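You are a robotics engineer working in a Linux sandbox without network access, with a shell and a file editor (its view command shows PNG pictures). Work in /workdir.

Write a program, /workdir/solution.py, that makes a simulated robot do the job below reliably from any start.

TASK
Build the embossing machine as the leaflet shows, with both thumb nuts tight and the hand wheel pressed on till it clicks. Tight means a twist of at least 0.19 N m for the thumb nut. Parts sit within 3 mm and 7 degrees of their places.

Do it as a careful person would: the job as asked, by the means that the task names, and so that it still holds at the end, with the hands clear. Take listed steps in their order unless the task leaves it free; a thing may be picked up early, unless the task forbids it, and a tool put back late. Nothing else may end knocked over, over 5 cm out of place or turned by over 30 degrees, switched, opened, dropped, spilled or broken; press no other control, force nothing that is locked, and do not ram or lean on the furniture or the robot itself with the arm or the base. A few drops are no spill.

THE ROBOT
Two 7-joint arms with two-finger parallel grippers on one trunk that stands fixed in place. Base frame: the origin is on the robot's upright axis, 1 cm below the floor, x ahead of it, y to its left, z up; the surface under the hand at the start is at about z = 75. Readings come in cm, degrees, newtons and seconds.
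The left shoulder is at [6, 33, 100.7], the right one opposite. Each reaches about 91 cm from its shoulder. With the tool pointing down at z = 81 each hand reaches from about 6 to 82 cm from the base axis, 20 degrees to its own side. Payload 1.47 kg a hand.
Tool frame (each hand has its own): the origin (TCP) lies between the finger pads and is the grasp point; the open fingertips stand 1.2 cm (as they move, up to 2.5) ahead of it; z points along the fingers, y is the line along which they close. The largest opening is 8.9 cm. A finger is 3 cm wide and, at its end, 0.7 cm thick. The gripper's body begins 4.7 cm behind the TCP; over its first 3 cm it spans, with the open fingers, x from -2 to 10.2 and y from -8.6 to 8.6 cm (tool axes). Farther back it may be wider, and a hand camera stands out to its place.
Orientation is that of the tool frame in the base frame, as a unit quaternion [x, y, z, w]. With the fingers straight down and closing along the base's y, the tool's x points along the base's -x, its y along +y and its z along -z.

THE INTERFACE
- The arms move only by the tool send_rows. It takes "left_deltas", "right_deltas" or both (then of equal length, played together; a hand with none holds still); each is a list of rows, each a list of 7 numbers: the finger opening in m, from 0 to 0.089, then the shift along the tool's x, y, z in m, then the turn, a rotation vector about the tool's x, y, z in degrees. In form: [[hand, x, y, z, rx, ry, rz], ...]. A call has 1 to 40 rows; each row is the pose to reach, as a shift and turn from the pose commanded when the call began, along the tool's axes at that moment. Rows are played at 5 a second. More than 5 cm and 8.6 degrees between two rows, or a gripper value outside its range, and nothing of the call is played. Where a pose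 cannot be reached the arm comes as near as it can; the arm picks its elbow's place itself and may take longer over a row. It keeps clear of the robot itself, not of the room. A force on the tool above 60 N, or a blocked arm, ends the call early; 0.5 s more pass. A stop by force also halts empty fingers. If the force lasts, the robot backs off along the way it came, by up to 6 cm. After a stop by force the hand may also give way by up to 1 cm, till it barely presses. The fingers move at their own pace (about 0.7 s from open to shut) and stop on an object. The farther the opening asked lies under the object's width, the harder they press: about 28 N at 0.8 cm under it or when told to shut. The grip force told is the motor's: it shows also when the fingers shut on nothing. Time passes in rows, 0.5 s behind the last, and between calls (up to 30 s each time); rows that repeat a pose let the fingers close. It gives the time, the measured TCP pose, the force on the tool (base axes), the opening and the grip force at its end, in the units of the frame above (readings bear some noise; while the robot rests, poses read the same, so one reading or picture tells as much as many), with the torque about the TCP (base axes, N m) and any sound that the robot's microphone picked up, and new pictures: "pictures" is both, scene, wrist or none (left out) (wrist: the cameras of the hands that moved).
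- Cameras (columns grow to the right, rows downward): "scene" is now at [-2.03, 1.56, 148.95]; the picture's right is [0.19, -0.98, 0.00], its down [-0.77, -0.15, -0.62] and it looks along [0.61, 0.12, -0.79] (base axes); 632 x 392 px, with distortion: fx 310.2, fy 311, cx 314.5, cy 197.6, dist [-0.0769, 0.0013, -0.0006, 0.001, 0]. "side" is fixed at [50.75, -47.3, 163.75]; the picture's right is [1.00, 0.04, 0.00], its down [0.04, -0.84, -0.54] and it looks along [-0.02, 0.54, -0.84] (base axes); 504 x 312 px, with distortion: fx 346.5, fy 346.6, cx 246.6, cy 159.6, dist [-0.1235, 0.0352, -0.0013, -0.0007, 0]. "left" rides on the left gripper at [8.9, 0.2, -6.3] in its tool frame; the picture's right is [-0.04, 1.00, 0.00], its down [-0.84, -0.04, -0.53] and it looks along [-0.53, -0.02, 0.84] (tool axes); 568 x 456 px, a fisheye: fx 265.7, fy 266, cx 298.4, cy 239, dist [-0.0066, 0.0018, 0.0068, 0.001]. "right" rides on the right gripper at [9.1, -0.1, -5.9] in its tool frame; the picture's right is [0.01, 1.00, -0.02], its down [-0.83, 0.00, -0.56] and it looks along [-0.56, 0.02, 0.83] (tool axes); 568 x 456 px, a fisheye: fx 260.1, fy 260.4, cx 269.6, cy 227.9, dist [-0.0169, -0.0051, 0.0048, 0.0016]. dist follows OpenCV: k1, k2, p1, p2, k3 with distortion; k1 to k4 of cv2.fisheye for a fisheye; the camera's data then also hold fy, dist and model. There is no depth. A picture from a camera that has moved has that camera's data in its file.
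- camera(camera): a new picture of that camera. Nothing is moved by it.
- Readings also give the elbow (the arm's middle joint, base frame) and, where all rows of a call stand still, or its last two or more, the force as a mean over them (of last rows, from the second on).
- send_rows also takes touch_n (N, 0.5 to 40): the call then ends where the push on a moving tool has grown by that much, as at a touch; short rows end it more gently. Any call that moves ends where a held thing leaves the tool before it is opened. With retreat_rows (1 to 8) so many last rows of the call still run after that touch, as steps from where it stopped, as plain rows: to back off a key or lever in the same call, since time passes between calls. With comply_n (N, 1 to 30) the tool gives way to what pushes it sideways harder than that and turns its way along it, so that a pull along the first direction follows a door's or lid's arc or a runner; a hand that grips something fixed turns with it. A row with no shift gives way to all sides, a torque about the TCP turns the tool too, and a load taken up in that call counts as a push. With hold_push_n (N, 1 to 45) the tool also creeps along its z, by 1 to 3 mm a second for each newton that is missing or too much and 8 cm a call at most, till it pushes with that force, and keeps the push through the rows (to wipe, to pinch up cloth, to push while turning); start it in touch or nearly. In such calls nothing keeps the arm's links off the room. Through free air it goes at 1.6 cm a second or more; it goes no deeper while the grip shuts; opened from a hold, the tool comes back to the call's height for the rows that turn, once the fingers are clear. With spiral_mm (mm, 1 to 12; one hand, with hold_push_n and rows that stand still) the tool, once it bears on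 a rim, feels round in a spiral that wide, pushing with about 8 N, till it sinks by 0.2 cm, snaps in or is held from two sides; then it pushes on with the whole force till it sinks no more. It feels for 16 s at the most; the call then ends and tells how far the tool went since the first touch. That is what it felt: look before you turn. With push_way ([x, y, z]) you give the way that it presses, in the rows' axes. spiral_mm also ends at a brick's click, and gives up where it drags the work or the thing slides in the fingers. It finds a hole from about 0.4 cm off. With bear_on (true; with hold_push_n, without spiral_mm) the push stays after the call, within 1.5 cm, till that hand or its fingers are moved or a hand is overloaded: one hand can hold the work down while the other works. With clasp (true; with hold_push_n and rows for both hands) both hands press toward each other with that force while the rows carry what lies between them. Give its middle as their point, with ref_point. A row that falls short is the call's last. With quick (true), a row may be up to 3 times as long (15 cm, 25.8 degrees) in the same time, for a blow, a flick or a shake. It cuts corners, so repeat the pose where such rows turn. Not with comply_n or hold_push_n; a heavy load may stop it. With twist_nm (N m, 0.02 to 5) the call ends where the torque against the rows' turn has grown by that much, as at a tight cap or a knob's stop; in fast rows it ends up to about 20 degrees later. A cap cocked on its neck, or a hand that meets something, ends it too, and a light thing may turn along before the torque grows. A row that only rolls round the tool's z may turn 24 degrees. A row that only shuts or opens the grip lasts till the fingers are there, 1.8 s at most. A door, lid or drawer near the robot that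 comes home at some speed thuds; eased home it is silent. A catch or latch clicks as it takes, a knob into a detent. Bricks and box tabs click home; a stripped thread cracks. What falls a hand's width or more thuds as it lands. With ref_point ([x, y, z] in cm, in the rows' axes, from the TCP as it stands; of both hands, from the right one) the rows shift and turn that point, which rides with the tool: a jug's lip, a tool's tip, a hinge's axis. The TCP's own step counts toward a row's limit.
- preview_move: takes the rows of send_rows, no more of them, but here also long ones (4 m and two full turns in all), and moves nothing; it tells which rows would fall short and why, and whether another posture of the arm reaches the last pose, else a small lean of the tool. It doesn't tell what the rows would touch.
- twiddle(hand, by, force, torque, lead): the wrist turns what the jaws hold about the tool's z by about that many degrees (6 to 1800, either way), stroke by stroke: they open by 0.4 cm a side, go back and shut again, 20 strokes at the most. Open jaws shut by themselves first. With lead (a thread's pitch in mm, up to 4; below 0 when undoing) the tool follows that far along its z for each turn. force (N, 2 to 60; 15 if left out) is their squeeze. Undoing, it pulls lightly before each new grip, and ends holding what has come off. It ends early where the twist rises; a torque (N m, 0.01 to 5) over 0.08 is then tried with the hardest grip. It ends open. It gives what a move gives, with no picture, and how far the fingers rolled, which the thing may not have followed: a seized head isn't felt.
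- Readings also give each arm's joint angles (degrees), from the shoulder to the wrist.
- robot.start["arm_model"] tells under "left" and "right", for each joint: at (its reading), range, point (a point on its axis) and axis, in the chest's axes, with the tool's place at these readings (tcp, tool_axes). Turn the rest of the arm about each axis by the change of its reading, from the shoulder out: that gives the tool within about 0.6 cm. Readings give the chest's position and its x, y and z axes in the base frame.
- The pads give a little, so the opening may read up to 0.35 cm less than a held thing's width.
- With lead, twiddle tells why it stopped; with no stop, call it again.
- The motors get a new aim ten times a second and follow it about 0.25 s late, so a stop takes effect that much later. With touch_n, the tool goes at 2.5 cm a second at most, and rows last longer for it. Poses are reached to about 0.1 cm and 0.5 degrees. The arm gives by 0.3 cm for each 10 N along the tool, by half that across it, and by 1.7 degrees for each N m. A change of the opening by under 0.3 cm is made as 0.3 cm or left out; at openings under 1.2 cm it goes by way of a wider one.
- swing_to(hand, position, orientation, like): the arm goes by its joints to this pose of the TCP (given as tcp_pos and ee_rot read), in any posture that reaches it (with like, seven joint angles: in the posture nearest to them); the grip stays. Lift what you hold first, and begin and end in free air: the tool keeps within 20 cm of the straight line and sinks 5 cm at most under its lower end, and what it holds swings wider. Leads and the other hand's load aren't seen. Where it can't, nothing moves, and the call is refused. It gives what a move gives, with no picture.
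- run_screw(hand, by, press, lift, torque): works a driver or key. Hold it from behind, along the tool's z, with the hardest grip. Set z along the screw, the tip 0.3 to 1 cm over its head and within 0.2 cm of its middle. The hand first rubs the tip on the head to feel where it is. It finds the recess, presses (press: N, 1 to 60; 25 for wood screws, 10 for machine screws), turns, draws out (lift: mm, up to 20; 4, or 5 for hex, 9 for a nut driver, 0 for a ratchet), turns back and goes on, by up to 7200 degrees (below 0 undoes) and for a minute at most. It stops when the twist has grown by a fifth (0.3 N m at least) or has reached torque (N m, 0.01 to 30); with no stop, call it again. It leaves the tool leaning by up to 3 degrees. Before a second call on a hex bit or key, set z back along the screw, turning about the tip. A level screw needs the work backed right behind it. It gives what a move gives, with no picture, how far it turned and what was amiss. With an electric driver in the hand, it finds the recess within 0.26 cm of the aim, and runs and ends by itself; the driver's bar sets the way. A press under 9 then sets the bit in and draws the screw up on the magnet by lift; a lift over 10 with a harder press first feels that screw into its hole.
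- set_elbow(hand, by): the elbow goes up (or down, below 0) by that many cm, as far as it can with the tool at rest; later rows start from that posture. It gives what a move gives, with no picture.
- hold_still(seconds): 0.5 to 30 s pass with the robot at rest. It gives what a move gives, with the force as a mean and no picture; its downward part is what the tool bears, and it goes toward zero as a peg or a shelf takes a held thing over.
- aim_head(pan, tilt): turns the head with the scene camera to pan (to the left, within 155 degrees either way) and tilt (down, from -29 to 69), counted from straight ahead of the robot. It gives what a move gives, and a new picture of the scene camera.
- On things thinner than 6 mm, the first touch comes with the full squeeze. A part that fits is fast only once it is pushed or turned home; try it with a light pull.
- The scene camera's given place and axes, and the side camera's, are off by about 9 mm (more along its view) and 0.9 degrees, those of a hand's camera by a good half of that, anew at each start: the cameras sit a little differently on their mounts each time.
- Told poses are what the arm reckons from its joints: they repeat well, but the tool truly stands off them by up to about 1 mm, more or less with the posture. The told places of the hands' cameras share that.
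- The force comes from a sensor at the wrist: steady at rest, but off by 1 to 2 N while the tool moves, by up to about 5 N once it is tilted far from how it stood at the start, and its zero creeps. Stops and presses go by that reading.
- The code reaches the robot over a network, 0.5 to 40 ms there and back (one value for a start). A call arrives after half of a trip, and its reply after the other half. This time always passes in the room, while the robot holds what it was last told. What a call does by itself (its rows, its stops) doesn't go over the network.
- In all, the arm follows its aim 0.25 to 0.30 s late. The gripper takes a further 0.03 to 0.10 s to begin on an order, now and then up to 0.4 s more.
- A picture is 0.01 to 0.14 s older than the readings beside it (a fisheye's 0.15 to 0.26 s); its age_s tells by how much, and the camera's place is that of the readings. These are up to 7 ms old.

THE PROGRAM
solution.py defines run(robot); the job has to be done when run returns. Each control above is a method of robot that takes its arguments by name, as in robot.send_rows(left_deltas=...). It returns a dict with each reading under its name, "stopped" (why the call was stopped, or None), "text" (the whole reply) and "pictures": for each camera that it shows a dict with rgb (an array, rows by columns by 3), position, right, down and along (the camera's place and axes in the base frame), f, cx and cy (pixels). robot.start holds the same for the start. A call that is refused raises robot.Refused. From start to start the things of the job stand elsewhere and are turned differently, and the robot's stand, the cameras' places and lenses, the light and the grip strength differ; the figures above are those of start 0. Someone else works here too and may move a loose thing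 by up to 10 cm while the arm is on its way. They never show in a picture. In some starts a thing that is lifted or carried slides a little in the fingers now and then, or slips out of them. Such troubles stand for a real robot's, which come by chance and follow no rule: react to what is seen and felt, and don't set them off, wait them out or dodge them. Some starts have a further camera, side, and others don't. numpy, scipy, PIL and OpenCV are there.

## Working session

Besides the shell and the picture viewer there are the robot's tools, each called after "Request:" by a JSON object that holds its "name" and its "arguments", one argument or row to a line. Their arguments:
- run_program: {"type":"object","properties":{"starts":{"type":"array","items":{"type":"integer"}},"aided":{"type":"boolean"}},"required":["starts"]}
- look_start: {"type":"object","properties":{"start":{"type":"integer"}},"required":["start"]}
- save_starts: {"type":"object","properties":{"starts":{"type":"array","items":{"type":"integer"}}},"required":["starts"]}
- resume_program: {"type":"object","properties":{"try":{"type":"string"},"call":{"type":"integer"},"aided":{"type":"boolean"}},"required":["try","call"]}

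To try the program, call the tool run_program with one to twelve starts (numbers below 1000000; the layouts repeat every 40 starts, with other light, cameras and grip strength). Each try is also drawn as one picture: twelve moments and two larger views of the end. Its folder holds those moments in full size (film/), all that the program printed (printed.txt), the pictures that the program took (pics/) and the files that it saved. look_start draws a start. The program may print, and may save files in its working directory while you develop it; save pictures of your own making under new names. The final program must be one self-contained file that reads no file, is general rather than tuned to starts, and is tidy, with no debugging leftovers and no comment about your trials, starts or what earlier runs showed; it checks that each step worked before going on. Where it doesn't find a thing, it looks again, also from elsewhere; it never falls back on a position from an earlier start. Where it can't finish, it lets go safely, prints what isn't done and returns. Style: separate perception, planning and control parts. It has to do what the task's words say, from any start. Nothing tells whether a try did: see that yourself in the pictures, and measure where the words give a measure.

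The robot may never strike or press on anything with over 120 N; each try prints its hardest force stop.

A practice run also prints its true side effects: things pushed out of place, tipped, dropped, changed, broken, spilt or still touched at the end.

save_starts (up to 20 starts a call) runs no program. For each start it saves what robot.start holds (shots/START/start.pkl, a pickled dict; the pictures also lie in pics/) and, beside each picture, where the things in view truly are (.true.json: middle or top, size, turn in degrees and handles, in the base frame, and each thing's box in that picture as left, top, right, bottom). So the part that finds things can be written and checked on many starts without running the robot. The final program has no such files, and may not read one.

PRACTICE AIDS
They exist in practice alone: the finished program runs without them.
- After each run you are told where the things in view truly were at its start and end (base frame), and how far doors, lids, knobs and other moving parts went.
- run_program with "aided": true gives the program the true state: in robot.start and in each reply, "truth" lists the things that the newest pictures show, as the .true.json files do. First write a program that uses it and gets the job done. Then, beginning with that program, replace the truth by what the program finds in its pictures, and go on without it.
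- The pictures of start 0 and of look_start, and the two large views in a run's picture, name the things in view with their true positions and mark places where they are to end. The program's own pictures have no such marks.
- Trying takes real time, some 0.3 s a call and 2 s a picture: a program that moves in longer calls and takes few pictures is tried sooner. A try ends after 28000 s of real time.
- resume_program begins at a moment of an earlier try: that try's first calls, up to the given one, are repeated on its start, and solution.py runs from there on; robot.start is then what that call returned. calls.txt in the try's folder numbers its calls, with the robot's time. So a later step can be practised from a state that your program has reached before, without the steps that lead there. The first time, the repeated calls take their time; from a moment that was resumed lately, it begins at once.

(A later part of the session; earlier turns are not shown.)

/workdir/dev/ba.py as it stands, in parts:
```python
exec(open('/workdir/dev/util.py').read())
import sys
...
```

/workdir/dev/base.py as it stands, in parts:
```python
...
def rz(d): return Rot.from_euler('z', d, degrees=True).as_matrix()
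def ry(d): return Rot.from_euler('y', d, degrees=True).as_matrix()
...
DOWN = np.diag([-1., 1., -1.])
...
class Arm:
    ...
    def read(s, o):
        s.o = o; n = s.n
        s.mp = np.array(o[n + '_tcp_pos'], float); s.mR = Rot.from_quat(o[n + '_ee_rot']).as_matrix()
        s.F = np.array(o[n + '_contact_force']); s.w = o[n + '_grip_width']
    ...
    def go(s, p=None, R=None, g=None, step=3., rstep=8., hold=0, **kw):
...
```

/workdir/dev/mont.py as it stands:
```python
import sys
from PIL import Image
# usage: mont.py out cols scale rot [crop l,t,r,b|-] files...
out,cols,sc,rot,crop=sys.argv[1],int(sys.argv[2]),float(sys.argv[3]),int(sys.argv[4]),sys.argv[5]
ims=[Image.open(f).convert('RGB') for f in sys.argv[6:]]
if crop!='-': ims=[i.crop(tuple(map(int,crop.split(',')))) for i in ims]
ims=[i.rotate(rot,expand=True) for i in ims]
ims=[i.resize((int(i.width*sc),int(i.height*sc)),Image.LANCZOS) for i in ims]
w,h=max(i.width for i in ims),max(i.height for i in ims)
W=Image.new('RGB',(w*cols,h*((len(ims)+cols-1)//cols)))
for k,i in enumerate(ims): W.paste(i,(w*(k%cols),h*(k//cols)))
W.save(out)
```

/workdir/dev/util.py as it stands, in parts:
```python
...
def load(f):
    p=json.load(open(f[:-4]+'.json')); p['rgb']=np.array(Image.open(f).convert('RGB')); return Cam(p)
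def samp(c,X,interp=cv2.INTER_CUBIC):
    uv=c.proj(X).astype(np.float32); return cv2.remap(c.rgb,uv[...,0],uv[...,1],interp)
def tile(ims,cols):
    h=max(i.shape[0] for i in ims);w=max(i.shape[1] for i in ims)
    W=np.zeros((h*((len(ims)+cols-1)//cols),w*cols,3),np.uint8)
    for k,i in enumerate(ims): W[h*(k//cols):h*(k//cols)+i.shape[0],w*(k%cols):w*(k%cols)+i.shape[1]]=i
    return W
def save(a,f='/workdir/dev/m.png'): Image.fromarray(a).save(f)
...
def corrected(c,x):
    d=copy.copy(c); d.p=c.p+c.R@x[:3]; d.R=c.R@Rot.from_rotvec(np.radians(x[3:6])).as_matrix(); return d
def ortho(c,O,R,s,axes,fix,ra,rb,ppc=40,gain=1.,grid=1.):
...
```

Request:
{"name": "run_program", "arguments": {
  "starts": [20],
  "aided": true
}}

```text
start 20: the program ran to its end; ended at 13 s after 7 calls; force stops 0; side effects: none; picture: runs/007_start20/film.png
truly, at the start (base frame, cm): long roller middle [53.2, 14.3, 77.2], turned -163.0 degrees; short roller middle [59.5, 17.0, 77.2], turned -163.0 degrees; top bridge middle [66.5, 18.4, 77.2], turned 107.0 degrees; bearing block middle [45.1, -25.8, 76.1], turned 79.0 degrees; bearing block middle [39.5, -31.4, 75.4], turned 64.0 degrees; bearing block middle [49.3, -39.1, 76.1], turned 71.0 degrees; bearing block middle [41.2, -41.8, 76.1], turned -97.0 degrees; feed platform middle [59.7, -33.1, 77.1], turned 67.0 degrees; feed platform middle [58.5, -46.1, 77.1], turned -113.0 degrees; thumb nut middle [49.6, -46.1, 75.8], turned 166.0 degrees; thumb nut middle [47.0, -41.9, 75.8], turned 65.0 degrees; hand wheel middle [50.5, -31.3, 78.4], turned 73.0 degrees; embosser frame middle [58.2, -6.6, 80.6], turned -73.0 degrees; fittings board middle [52.3, -37.9, 77.1], turned -107.0 degrees; roller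 board middle [60.4, 17.1, 75.6], turned -73.0 degrees
truly, at the end (base frame, cm): long roller middle [53.2, 14.3, 77.2], turned -163.0 degrees; short roller middle [59.5, 17.0, 77.2], turned -163.0 degrees; top bridge middle [66.5, 18.4, 77.2], turned 107.0 degrees; bearing block middle [45.1, -25.8, 76.1], turned 79.0 degrees; bearing block middle [39.5, -31.4, 75.4], turned 64.0 degrees; bearing block middle [49.3, -39.1, 76.1], turned 71.0 degrees; bearing block middle [41.2, -41.8, 76.1], turned -97.0 degrees; feed platform middle [59.7, -33.1, 77.1], turned 67.0 degrees; feed platform middle [58.5, -46.1, 77.1], turned -113.0 degrees; thumb nut middle [49.6, -46.1, 75.8], turned 166.0 degrees; thumb nut middle [47.0, -41.9, 75.8], turned 65.0 degrees; hand wheel middle [50.5, -31.3, 78.4], turned 73.0 degrees; embosser frame middle [50.8, -6.3, 80.6], turned -72.0 degrees; fittings board middle [52.3, -37.9, 77.1], turned -107.0 degrees; roller board middle [60.4, 17.1, 75.6], turned -73.0 degrees; embosser leaflet middle [88.1, -8.6, 87.7], turned -117.0 degrees
: [18.7, 22.9, 2.4], 'yaw': -73.0, 'tilt': 0, 'foot_top_z': [74.4, 76.8]}], 'pictures': {}}
    time: 1.9 | left_tcp_pos: [56.52, -1.31, 92.84] | left_ee_rot: [-0.149, 0.989, 0.001, 0.002] | left_contact_force: [0.0, 0.1, -0.1] | left_ft_torque: [-0.01, 0.01, 0.0] | left_grip_width: 8.88 | left_grip_force: 0.2 | left_joint angles: [26.8, 29.5, 9.8, 83.7, -5.5, 67.1, -125.4] | left_elbow: [22.51, 23.69, 123.68]
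    time: 4.3 | left_tcp_pos: [56.56, -1.21, 83.77] | left_ee_rot: [-0.149, 0.989, 0.002, -0.001] | left_contact_force: [0.0, 0.1, 0.1] | left_mean force: [0.2, 0.05, -0.1] | left_ft_torque: [-0.02, 0.01, 0.0] | left_grip_width: 3.96 | left_grip_force: 0.1 | left_joint angles: [26.3, 35.2, 9.8, 90.1, -6.9, 55.5, -124.6] | left_elbow: [24.5, 22.79, 121.7] | left joints allow a turn about the tool's z of: [70.0, -330.0]
    time: 6.0 | left_tcp_pos: [56.56, -1.22, 83.78] | left_ee_rot: [-0.146, 0.989, 0.002, -0.001] | left_contact_force: [0.0, -0.1, 0.1] | left_mean force: [0.02, 0.06, 0.18] | left_ft_torque: [0.0, -0.07, -0.16] | left_grip_width: 0.85 | left_grip_force: 28.2 | left_joint angles: [26.3, 35.2, 9.9, 90.1, -6.9, 55.5, -124.9] | left_elbow: [24.49, 22.92, 121.69] | left joints allow a turn about the tool's z of: [70.0, -330.0]
    time: 10.2 | left_tcp_pos: [48.63, -1.1, 83.54] | left_ee_rot: [-0.152, 0.988, 0.002, 0.001] | left_contact_force: [1.7, 2.0, 0.0] | left_mean force: [2.22, 1.61, 0.05] | left_ft_torque: [0.02, -0.11, 0.22] | left_grip_width: 0.85 | left_grip_force: 27.7 | left_joint angles: [27.9, 23.8, 11.9, 108.7, -6.8, 48.2, -119.2] | left_elbow: [20.1, 24.32, 125.41] | left joints allow a turn about the tool's z of: [60.0, -330.0]
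    time: 11.4 | left_tcp_pos: [48.54, -1.22, 83.75] | left_ee_rot: [-0.148, 0.989, -0.002, 0.0] | left_contact_force: [-0.1, 0.0, 0.0] | left_mean force: [0.31, 0.52, -0.59] | left_ft_torque: [-0.01, 0.0, -0.01] | left_grip_width: 4.05 | left_grip_force: 0.0 | left_joint angles: [27.5, 23.6, 12.3, 108.9, -6.3, 48.0, -120.0] | left_elbow: [20.0, 24.4, 125.51] | left joints allow a turn about the tool's z of: [60.0, -330.0]
    time: 12.7 | left_tcp_pos: [48.5, -1.22, 95.8] | left_ee_rot: [-0.148, 0.989, -0.002, 0.0] | left_contact_force: [0.0, 0.0, -0.1] | left_ft_torque: [0.0, 0.02, 0.0] | left_grip_width: 4.0 | left_grip_force: 0.1 | left_joint angles: [26.1, 15.2, 14.2, 99.9, -3.8, 65.3, -121.5] | left_elbow: [16.7, 26.29, 127.59] | left joints allow a turn about the tool's z of: [60.0, -300.0]
```

```bash
cd /workdir; head -c 900 runs/007_start20/printed.txt; cat >> dev/util.py <<'E'
def truth(s):
    th={}
    for f in glob.glob(f'/workdir/shots/{s}/pics/*.true.json'):
        for t in json.load(open(f))['things']: th[(t['name'],tuple(t['centre']))]=t
    return list(th.values())
E
python3 - <<'E'
exec(open('dev/util.py').read())
ims=[]
for s in range(40):
    T=truth(s); z=min(t['foot_top_z'][0] for t in T)
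    c=load(f'shots/{s}/pics/000_scene.png'); k=2.7
    Y,X=np.meshgrid(np.arange(70,-70,-1/k),np.arange(105,25,-1/k))
    im=samp(c,np.stack([X,Y,X*0+z],-1)).copy()
    px=lambda p:(int((70-p[1])*k),int((105-p[0])*k))
    cv2.circle(im,px((6,33)),int(70*k),(255,0,0));cv2.circle(im,px((6,-33)),int(70*k),(0,0,255))
    for t in T: cv2.circle(im,px(t['centre']),2,(0,255,0),-1)
    cv2.line(im,px((50,70)),px((50,-70)),(255,255,255))
    cv2.putText(im,str(s),(3,15),0,.6,(0,255,255),2)
    ims.append(im)
save(tile(ims,5))
E
```

```text
{'stopped': None, 'text': 'left hand would fall short: row 1, 2 (row 1: the arm is stretched; short by 23.5 cm and 0.0 degrees; another posture of the arm reaches the last pose)', 'left hand would fall short': 'row 1, 2 (row 1: the arm is stretched; short by 23.5 cm and 0.0 degrees; another posture of the arm reaches the last pose)', 'truth': [{'name': 'long roller', 'centre': [53.2, 14.3, 77.2], 'size': [3.0, 3.0, 15.6], 'yaw': -163.0, 'tilt': 90, 'foot_top_z': [75.6, 78.9]}, {'name': 'short roller', 'centre': [59.5, 17.0, 77.2], 'size': [3.0, 3.0, 14.1], 'yaw': -163.0, 'tilt': 90, 'foot_top_z': [75.6, 78.9]}, {'name': 'top bridge', 'centre': [66.5, 18.4, 77.2], 'size': [13.7, 5.6, 2.6], 'yaw': 107.0, 'tilt': 0, 'foot_top_z': [75.9, 78.5]}, {'name': 'bearing block', 'centre': [45.1, -25.8, 76.1], 'size': [1.4, 1.9, 2.0], 'yaw': 79.0, 'tilt': 0, 'foot_top_z': [75.0, 77.1]}, {'name': 'bea
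```

View /workdir/dev/m.png

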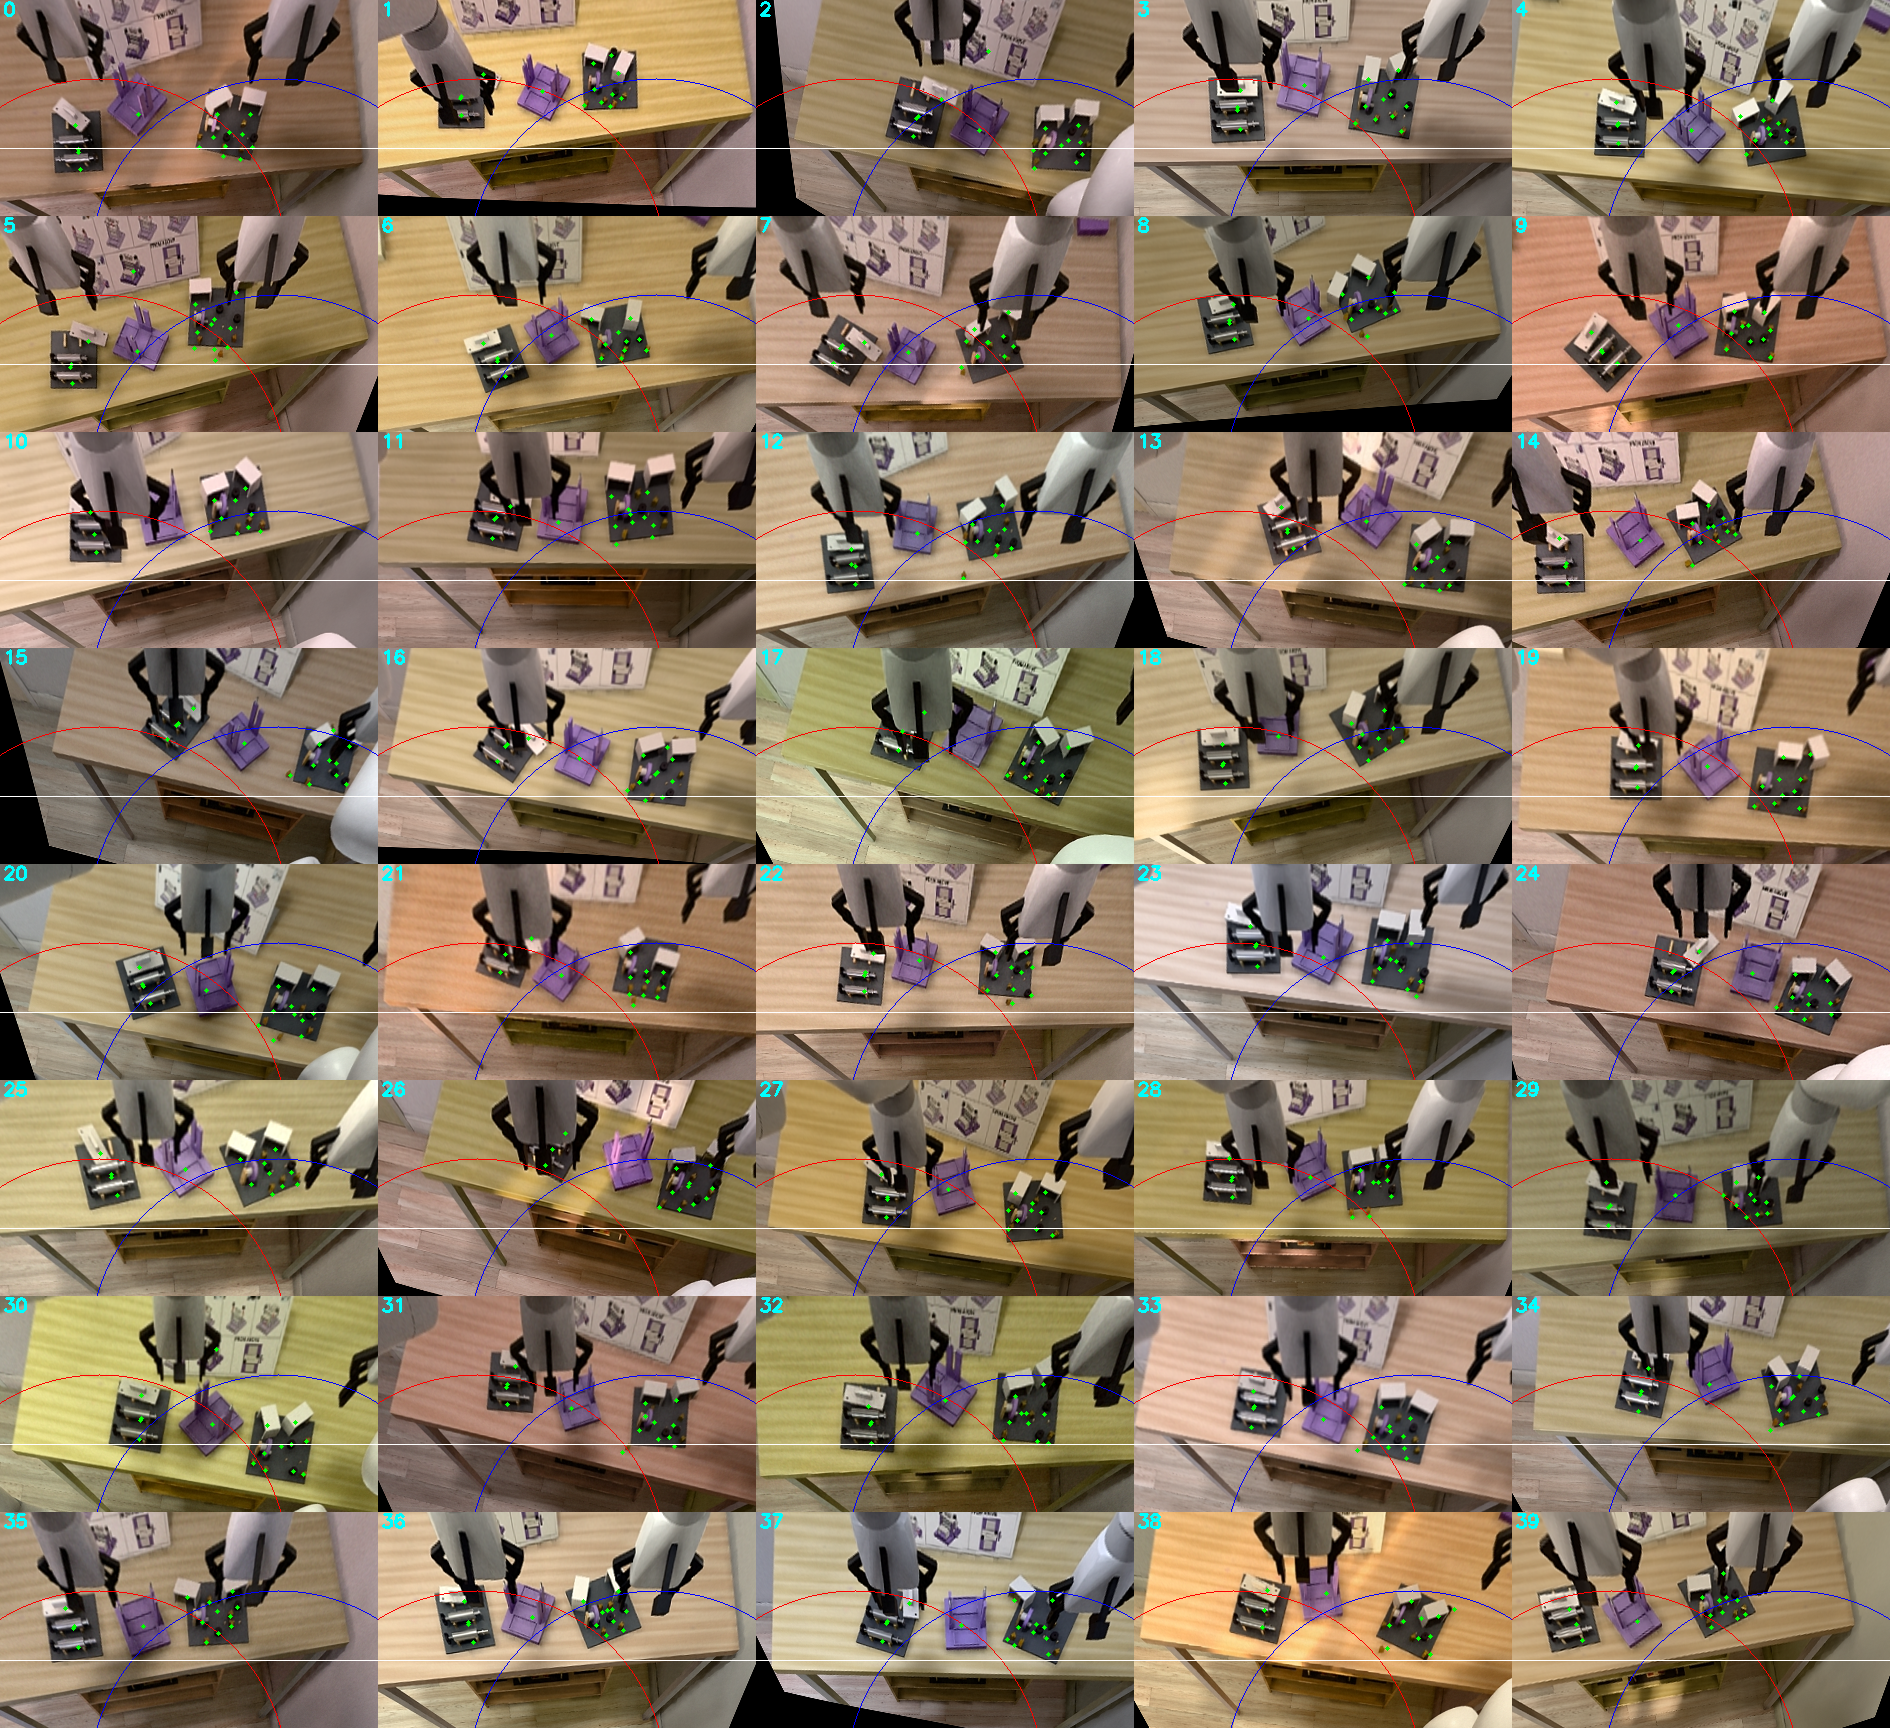

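```bash
cd /workdir; python3 - <<'E'
exec(open('dev/util.py').read())
fs=sorted(glob.glob('runs/005_start5/pics/*left.png'))[1:]
C = np.array([84.6, 20.4, 0]); e = rz(-77)[:, 0]; n = rz(13)[:, 0]
up=9.65*n+[0,0,26.5]; up/=np.linalg.norm(up)
ims=[]
for k,v,u,cu,cv,w in ((2,.73,5,-.2,2.3,1.9),(3,.73,15,-.2,2.3,1.9),(7,.44,-15,-.5,2.3,1.9),(6,.44,-5,-.4,1.8,1.9),(8,.2,-15,-.6,.6,2.5),(9,.2,-2,-.7,1.3,3)):
        P = C + u * e - 9.65 * (1 - v) * n + [0, 0, 74.2 + 26.5 * v]
        a,b=np.meshgrid(np.linspace(cu-w,cu+w,520),np.linspace(cv+w*.85,cv-w*.85,442))
        im=samp(load(fs[k]),P+a[...,None]*e+b[...,None]*up,cv2.INTER_LANCZOS4)
        im=(np.clip(im/np.percentile(im,95,axis=(0,1)),0,1)**.75*255).astype(np.uint8)
        ims.append(im)
save(tile(ims,3))
E
cat > dev/ex1.py <<'E'
def aim(a, target, yaw, pitch, d, like):
    R = rz(yaw) @ ry(-(pitch - 32)) @ DOWN
    v = rz(yaw) @ ry(-pitch + 15) @ np.array([0, 0, -1.])
    p = np.array(target) - v * d - R @ np.array([9, 0, -6.1])
    sw(a, p, R, like)
def sw(a, p, R, like=None):
    try:
        o = a.r.swing_to(hand=a.n, position=list(p), orientation=list(Rot.from_matrix(R).as_quat()), **({'like': like} if like else {}))
        a.read(o); a.p, a.R = np.array(p, float), R; a.go(hold=1); print(a.n, a.mp, o[a.n + '_joint angles'], o['stopped'])
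    except a.r.Refused as e: print('refused', e)
def run(robot):
    L, Rr = Arm(robot, 'left'), Arm(robot, 'right')
    sw(L, [42, 12, 100], DOWN, [40, 30, 0, 100, 0, 60, -125])
    aim(Rr, [39, 12, 107], 90, 105, 25, None)
    robot.camera(camera='right'); robot.camera(camera='left')
    for g in (6, 4, 2.6, 1.4, 0):
        L.go(g=g, hold=2, pictures='wrist'); print(L.w)
    robot.camera(camera='right')
    L.go([39, 12, 100], rz(90) @ DOWN, hold=2); print(L.mp, L.o['left_ee_rot'], L.w); robot.camera(camera='right')
    L.go(R=rz(180) @ DOWN)
    for g in (0, 1.4, 2.6, 5.2, 8.9):
        L.go(R=rz(270) @ DOWN, g=g, hold=3); print(L.mp, L.o['left_ee_rot'], L.w); robot.camera(camera='right')
E
cat dev/base.py dev/ex1.py > solution.py
```

```text
(no output)
```

View /workdir/dev/m.png

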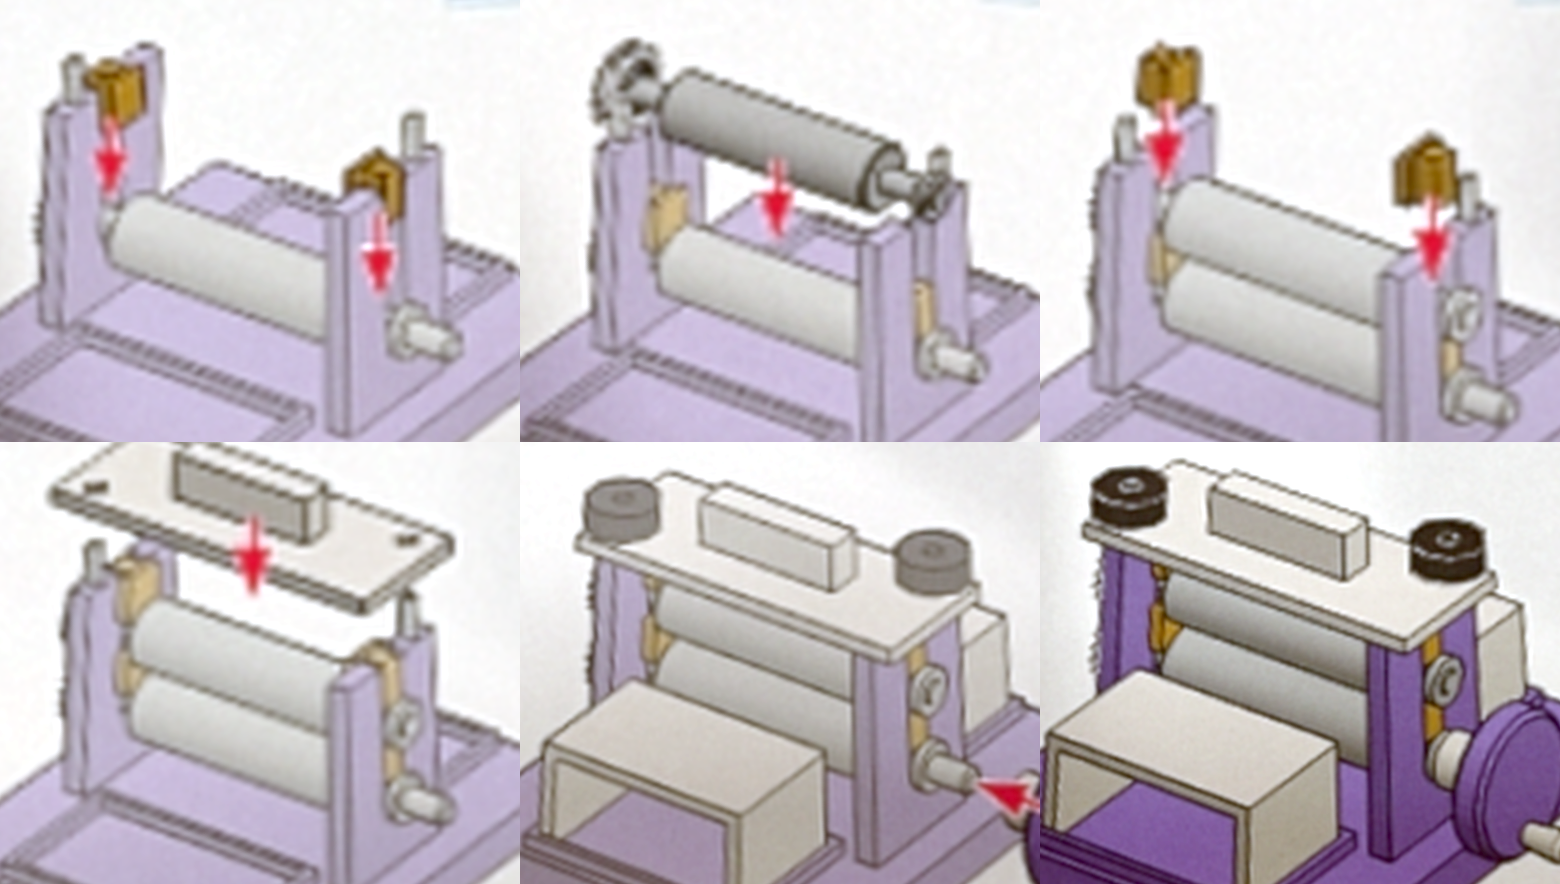

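Request:
{"name": "run_program", "arguments": {
  "starts": [20]
}}

```text
start 20: the program ran to its end; ended at 31 s after 25 calls; force stops 0; side effects: none; picture: runs/008_start20/film.png
truly, at the start (base frame, cm): long roller middle [53.2, 14.3, 77.2], turned -163.0 degrees; short roller middle [59.5, 17.0, 77.2], turned -163.0 degrees; top bridge middle [66.5, 18.4, 77.2], turned 107.0 degrees; bearing block middle [45.1, -25.8, 76.1], turned 79.0 degrees; bearing block middle [39.5, -31.4, 75.4], turned 64.0 degrees; bearing block middle [49.3, -39.1, 76.1], turned 71.0 degrees; bearing block middle [41.2, -41.8, 76.1], turned -97.0 degrees; feed platform middle [59.7, -33.1, 77.1], turned 67.0 degrees; feed platform middle [58.5, -46.1, 77.1], turned -113.0 degrees; thumb nut middle [49.6, -46.1, 75.8], turned 166.0 degrees; thumb nut middle [47.0, -41.9, 75.8], turned 65.0 degrees; hand wheel middle [50.5, -31.3, 78.4], turned 73.0 degrees; embosser frame middle [58.2, -6.6, 80.6], turned -73.0 degrees; fittings board middle [52.3, -37.9, 77.1], turned -107.0 degrees; roller board middle [60.4, 17.1, 75.6], turned -73.0 degrees
truly, at the end (base frame, cm): long roller middle [53.2, 14.3, 77.2], turned -163.0 degrees; short roller middle [59.5, 17.0, 77.2], turned -163.0 degrees; top bridge middle [66.5, 18.4, 77.2], turned 107.0 degrees; bearing block middle [45.1, -25.8, 76.1], turned 79.0 degrees; bearing block middle [39.5, -31.4, 75.4], turned 64.0 degrees; bearing block middle [49.3, -39.1, 76.1], turned 71.0 degrees; bearing block middle [41.2, -41.8, 76.1], turned -97.0 degrees; feed platform middle [59.7, -33.1, 77.1], turned 67.0 degrees; feed platform middle [58.5, -46.1, 77.1], turned -113.0 degrees; thumb nut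 middle [49.6, -46.1, 75.8], turned 166.0 degrees; thumb nut middle [47.0, -41.9, 75.8], turned 65.0 degrees; hand wheel middle [50.5, -31.3, 78.4], turned 73.0 degrees; roller board middle [60.4, 17.1, 75.6], turned -73.0 degrees; embosser frame middle [58.2, -6.6, 80.6], turned -73.0 degrees
left [42.01 11.95 99.99] [46.7, -11.5, -15.2, 123.3, -3.1, 67.9, -147.1] None
right [ 39.01  -4.58 113.8 ] [8.8, -26.2, 2.6, 138.5, 78.9, 74.1, 70.9] None
6.0
4.0
2.6
1.4
0.0
[ 38.99  12.02 100.  ] [-0.706, 0.708, 0.0, 0.001] 0.0
[ 39.02  11.98 100.03] [0.707, 0.707, -0.001, 0.001] 0.0
[ 39.02  11.99 100.04] [0.707, 0.707, -0.001, 0.001] 1.4
[ 39.02  11.98 100.04] [0.707, 0.707, -0.001, 0.001] 2.6
[ 39.02  11.98 100.04] [0.707, 0.707, -0.001, 0.001] 5.2
[ 39.02  11.99 100.04] [0.707, 0.707, -0.001, 0.001] 8.88
```

```bash
cd /workdir; python3 - <<'E'
exec(open('dev/util.py').read())
cal=pickle.load(open('dev/cal_006_start20.pkl','rb'))
fs=sorted(glob.glob('runs/008_start20/pics/*right.png'))[1:]
cs=[corrected(load(f),cal['right']) for f in fs]
ims=[]
def o(k,p,yaw,axes,ra): return ortho(cs[k],p,rz(yaw),1,axes,0,ra,(-3.5,19),28,1.8)
ims=[o(0,[42,11.95,100],0,(0,2),(-12,6)),o(1,[42,11.95,100],0,(0,2),(-12,6)),o(2,[39,12,100],90,(1,2),(-8,8))]
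ims+=[o(k,[39,12,100],270,(1,2),(-9,9)) for k in (4,6,7)]
save(tile(ims,3))
E
python3 dev/mont.py dev/m2.png 3 1 0 0,200,568,456 $(ls runs/008_start20/pics/*left.png | tail -6)
```

```text
(no output)
```

View /workdir/dev/m.png

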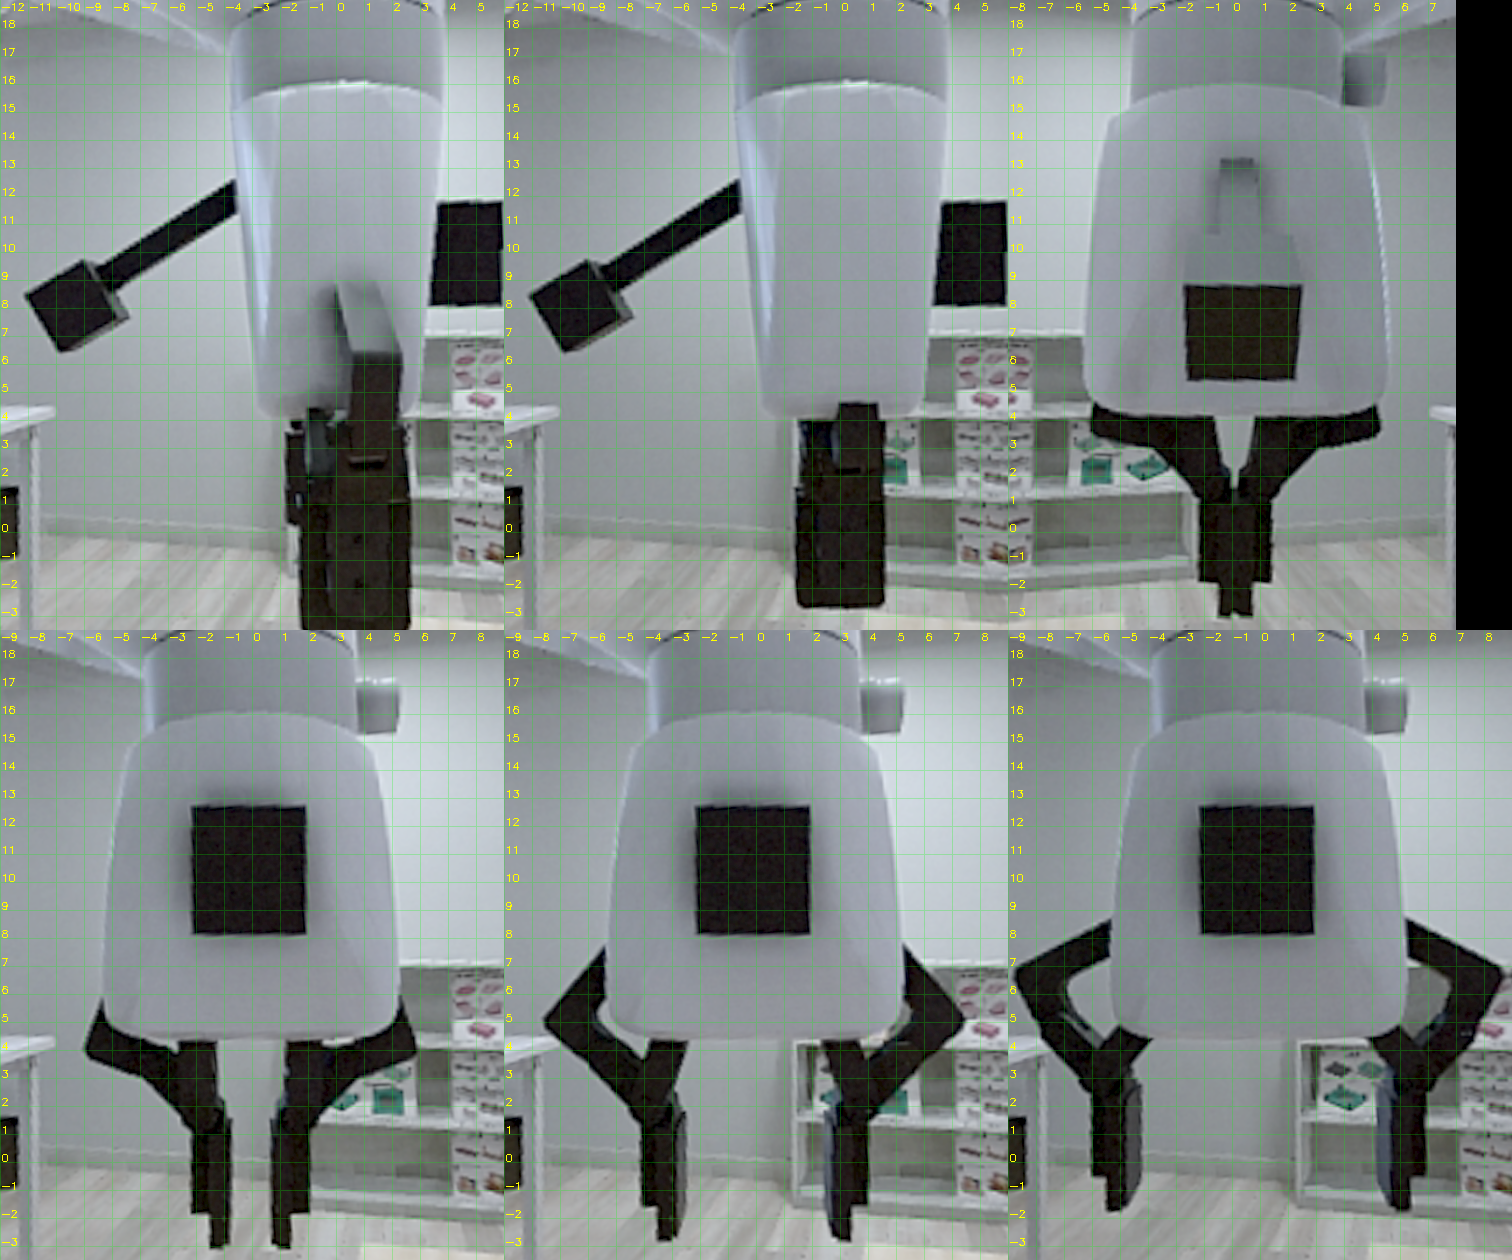

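View /workdir/dev/m2.png

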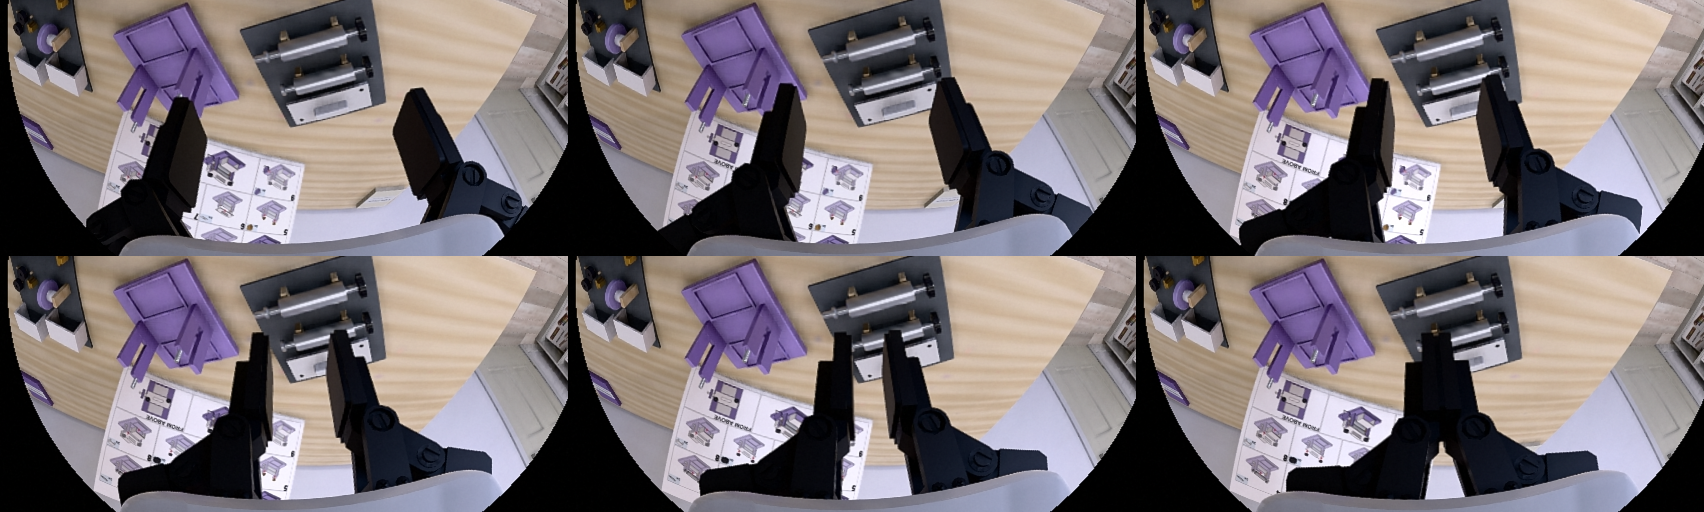

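```bash
cd /workdir; python3 - <<'E'
exec(open('dev/util.py').read())
cal=pickle.load(open('dev/cal_006_start20.pkl','rb'))
g=lambda n:corrected(load(f'runs/006_start20/pics/{n}.png'),cal[n[4:]])
s=1.04
a=[ortho(g('023_left'),[53.2,14.3,77.2],rz(-73),s,(0,1),0,(-8.2,8.2),(-2,2),56,1.8,.5),
ortho(g('018_left'),[59.5,17,77.2],rz(-73),s,(0,1),0,(-8.2,8.2),(-2,2),56,1.8,.5),
ortho(g('018_left'),[66.5,18.4,75.9],rz(-73),s,(0,1),.5,(-8.2,8.2),(-3.2,3.2),56,1,.5)]
b=[ortho(g('036_right'),[50.5,-31.3,78.4],rz(-107),s,(0,1),0,(-3.8,3),(-3,3),66,1.8,.5),
ortho(g('039_right'),[50.5,-31.3,78.4],rz(-107),s,(0,2),0,(-3.8,3),(-3.5,2.5),66,1.8,.5),
ortho(g('042_right'),[45.1,-25.8,75],rz(79),s,(0,1),1.95,(-1.7,1.7),(-1.5,1.5),132,1.3,.5),
ortho(g('045_right'),[45.1,-25.8,75],rz(79),s,(0,2),-.9,(-1.7,1.7),(-.3,3.3),132,1.5,.5)]
A=np.vstack(a);B=tile(b,2)
save(tile([A,B],2))
E
```

```text
(no output)
```

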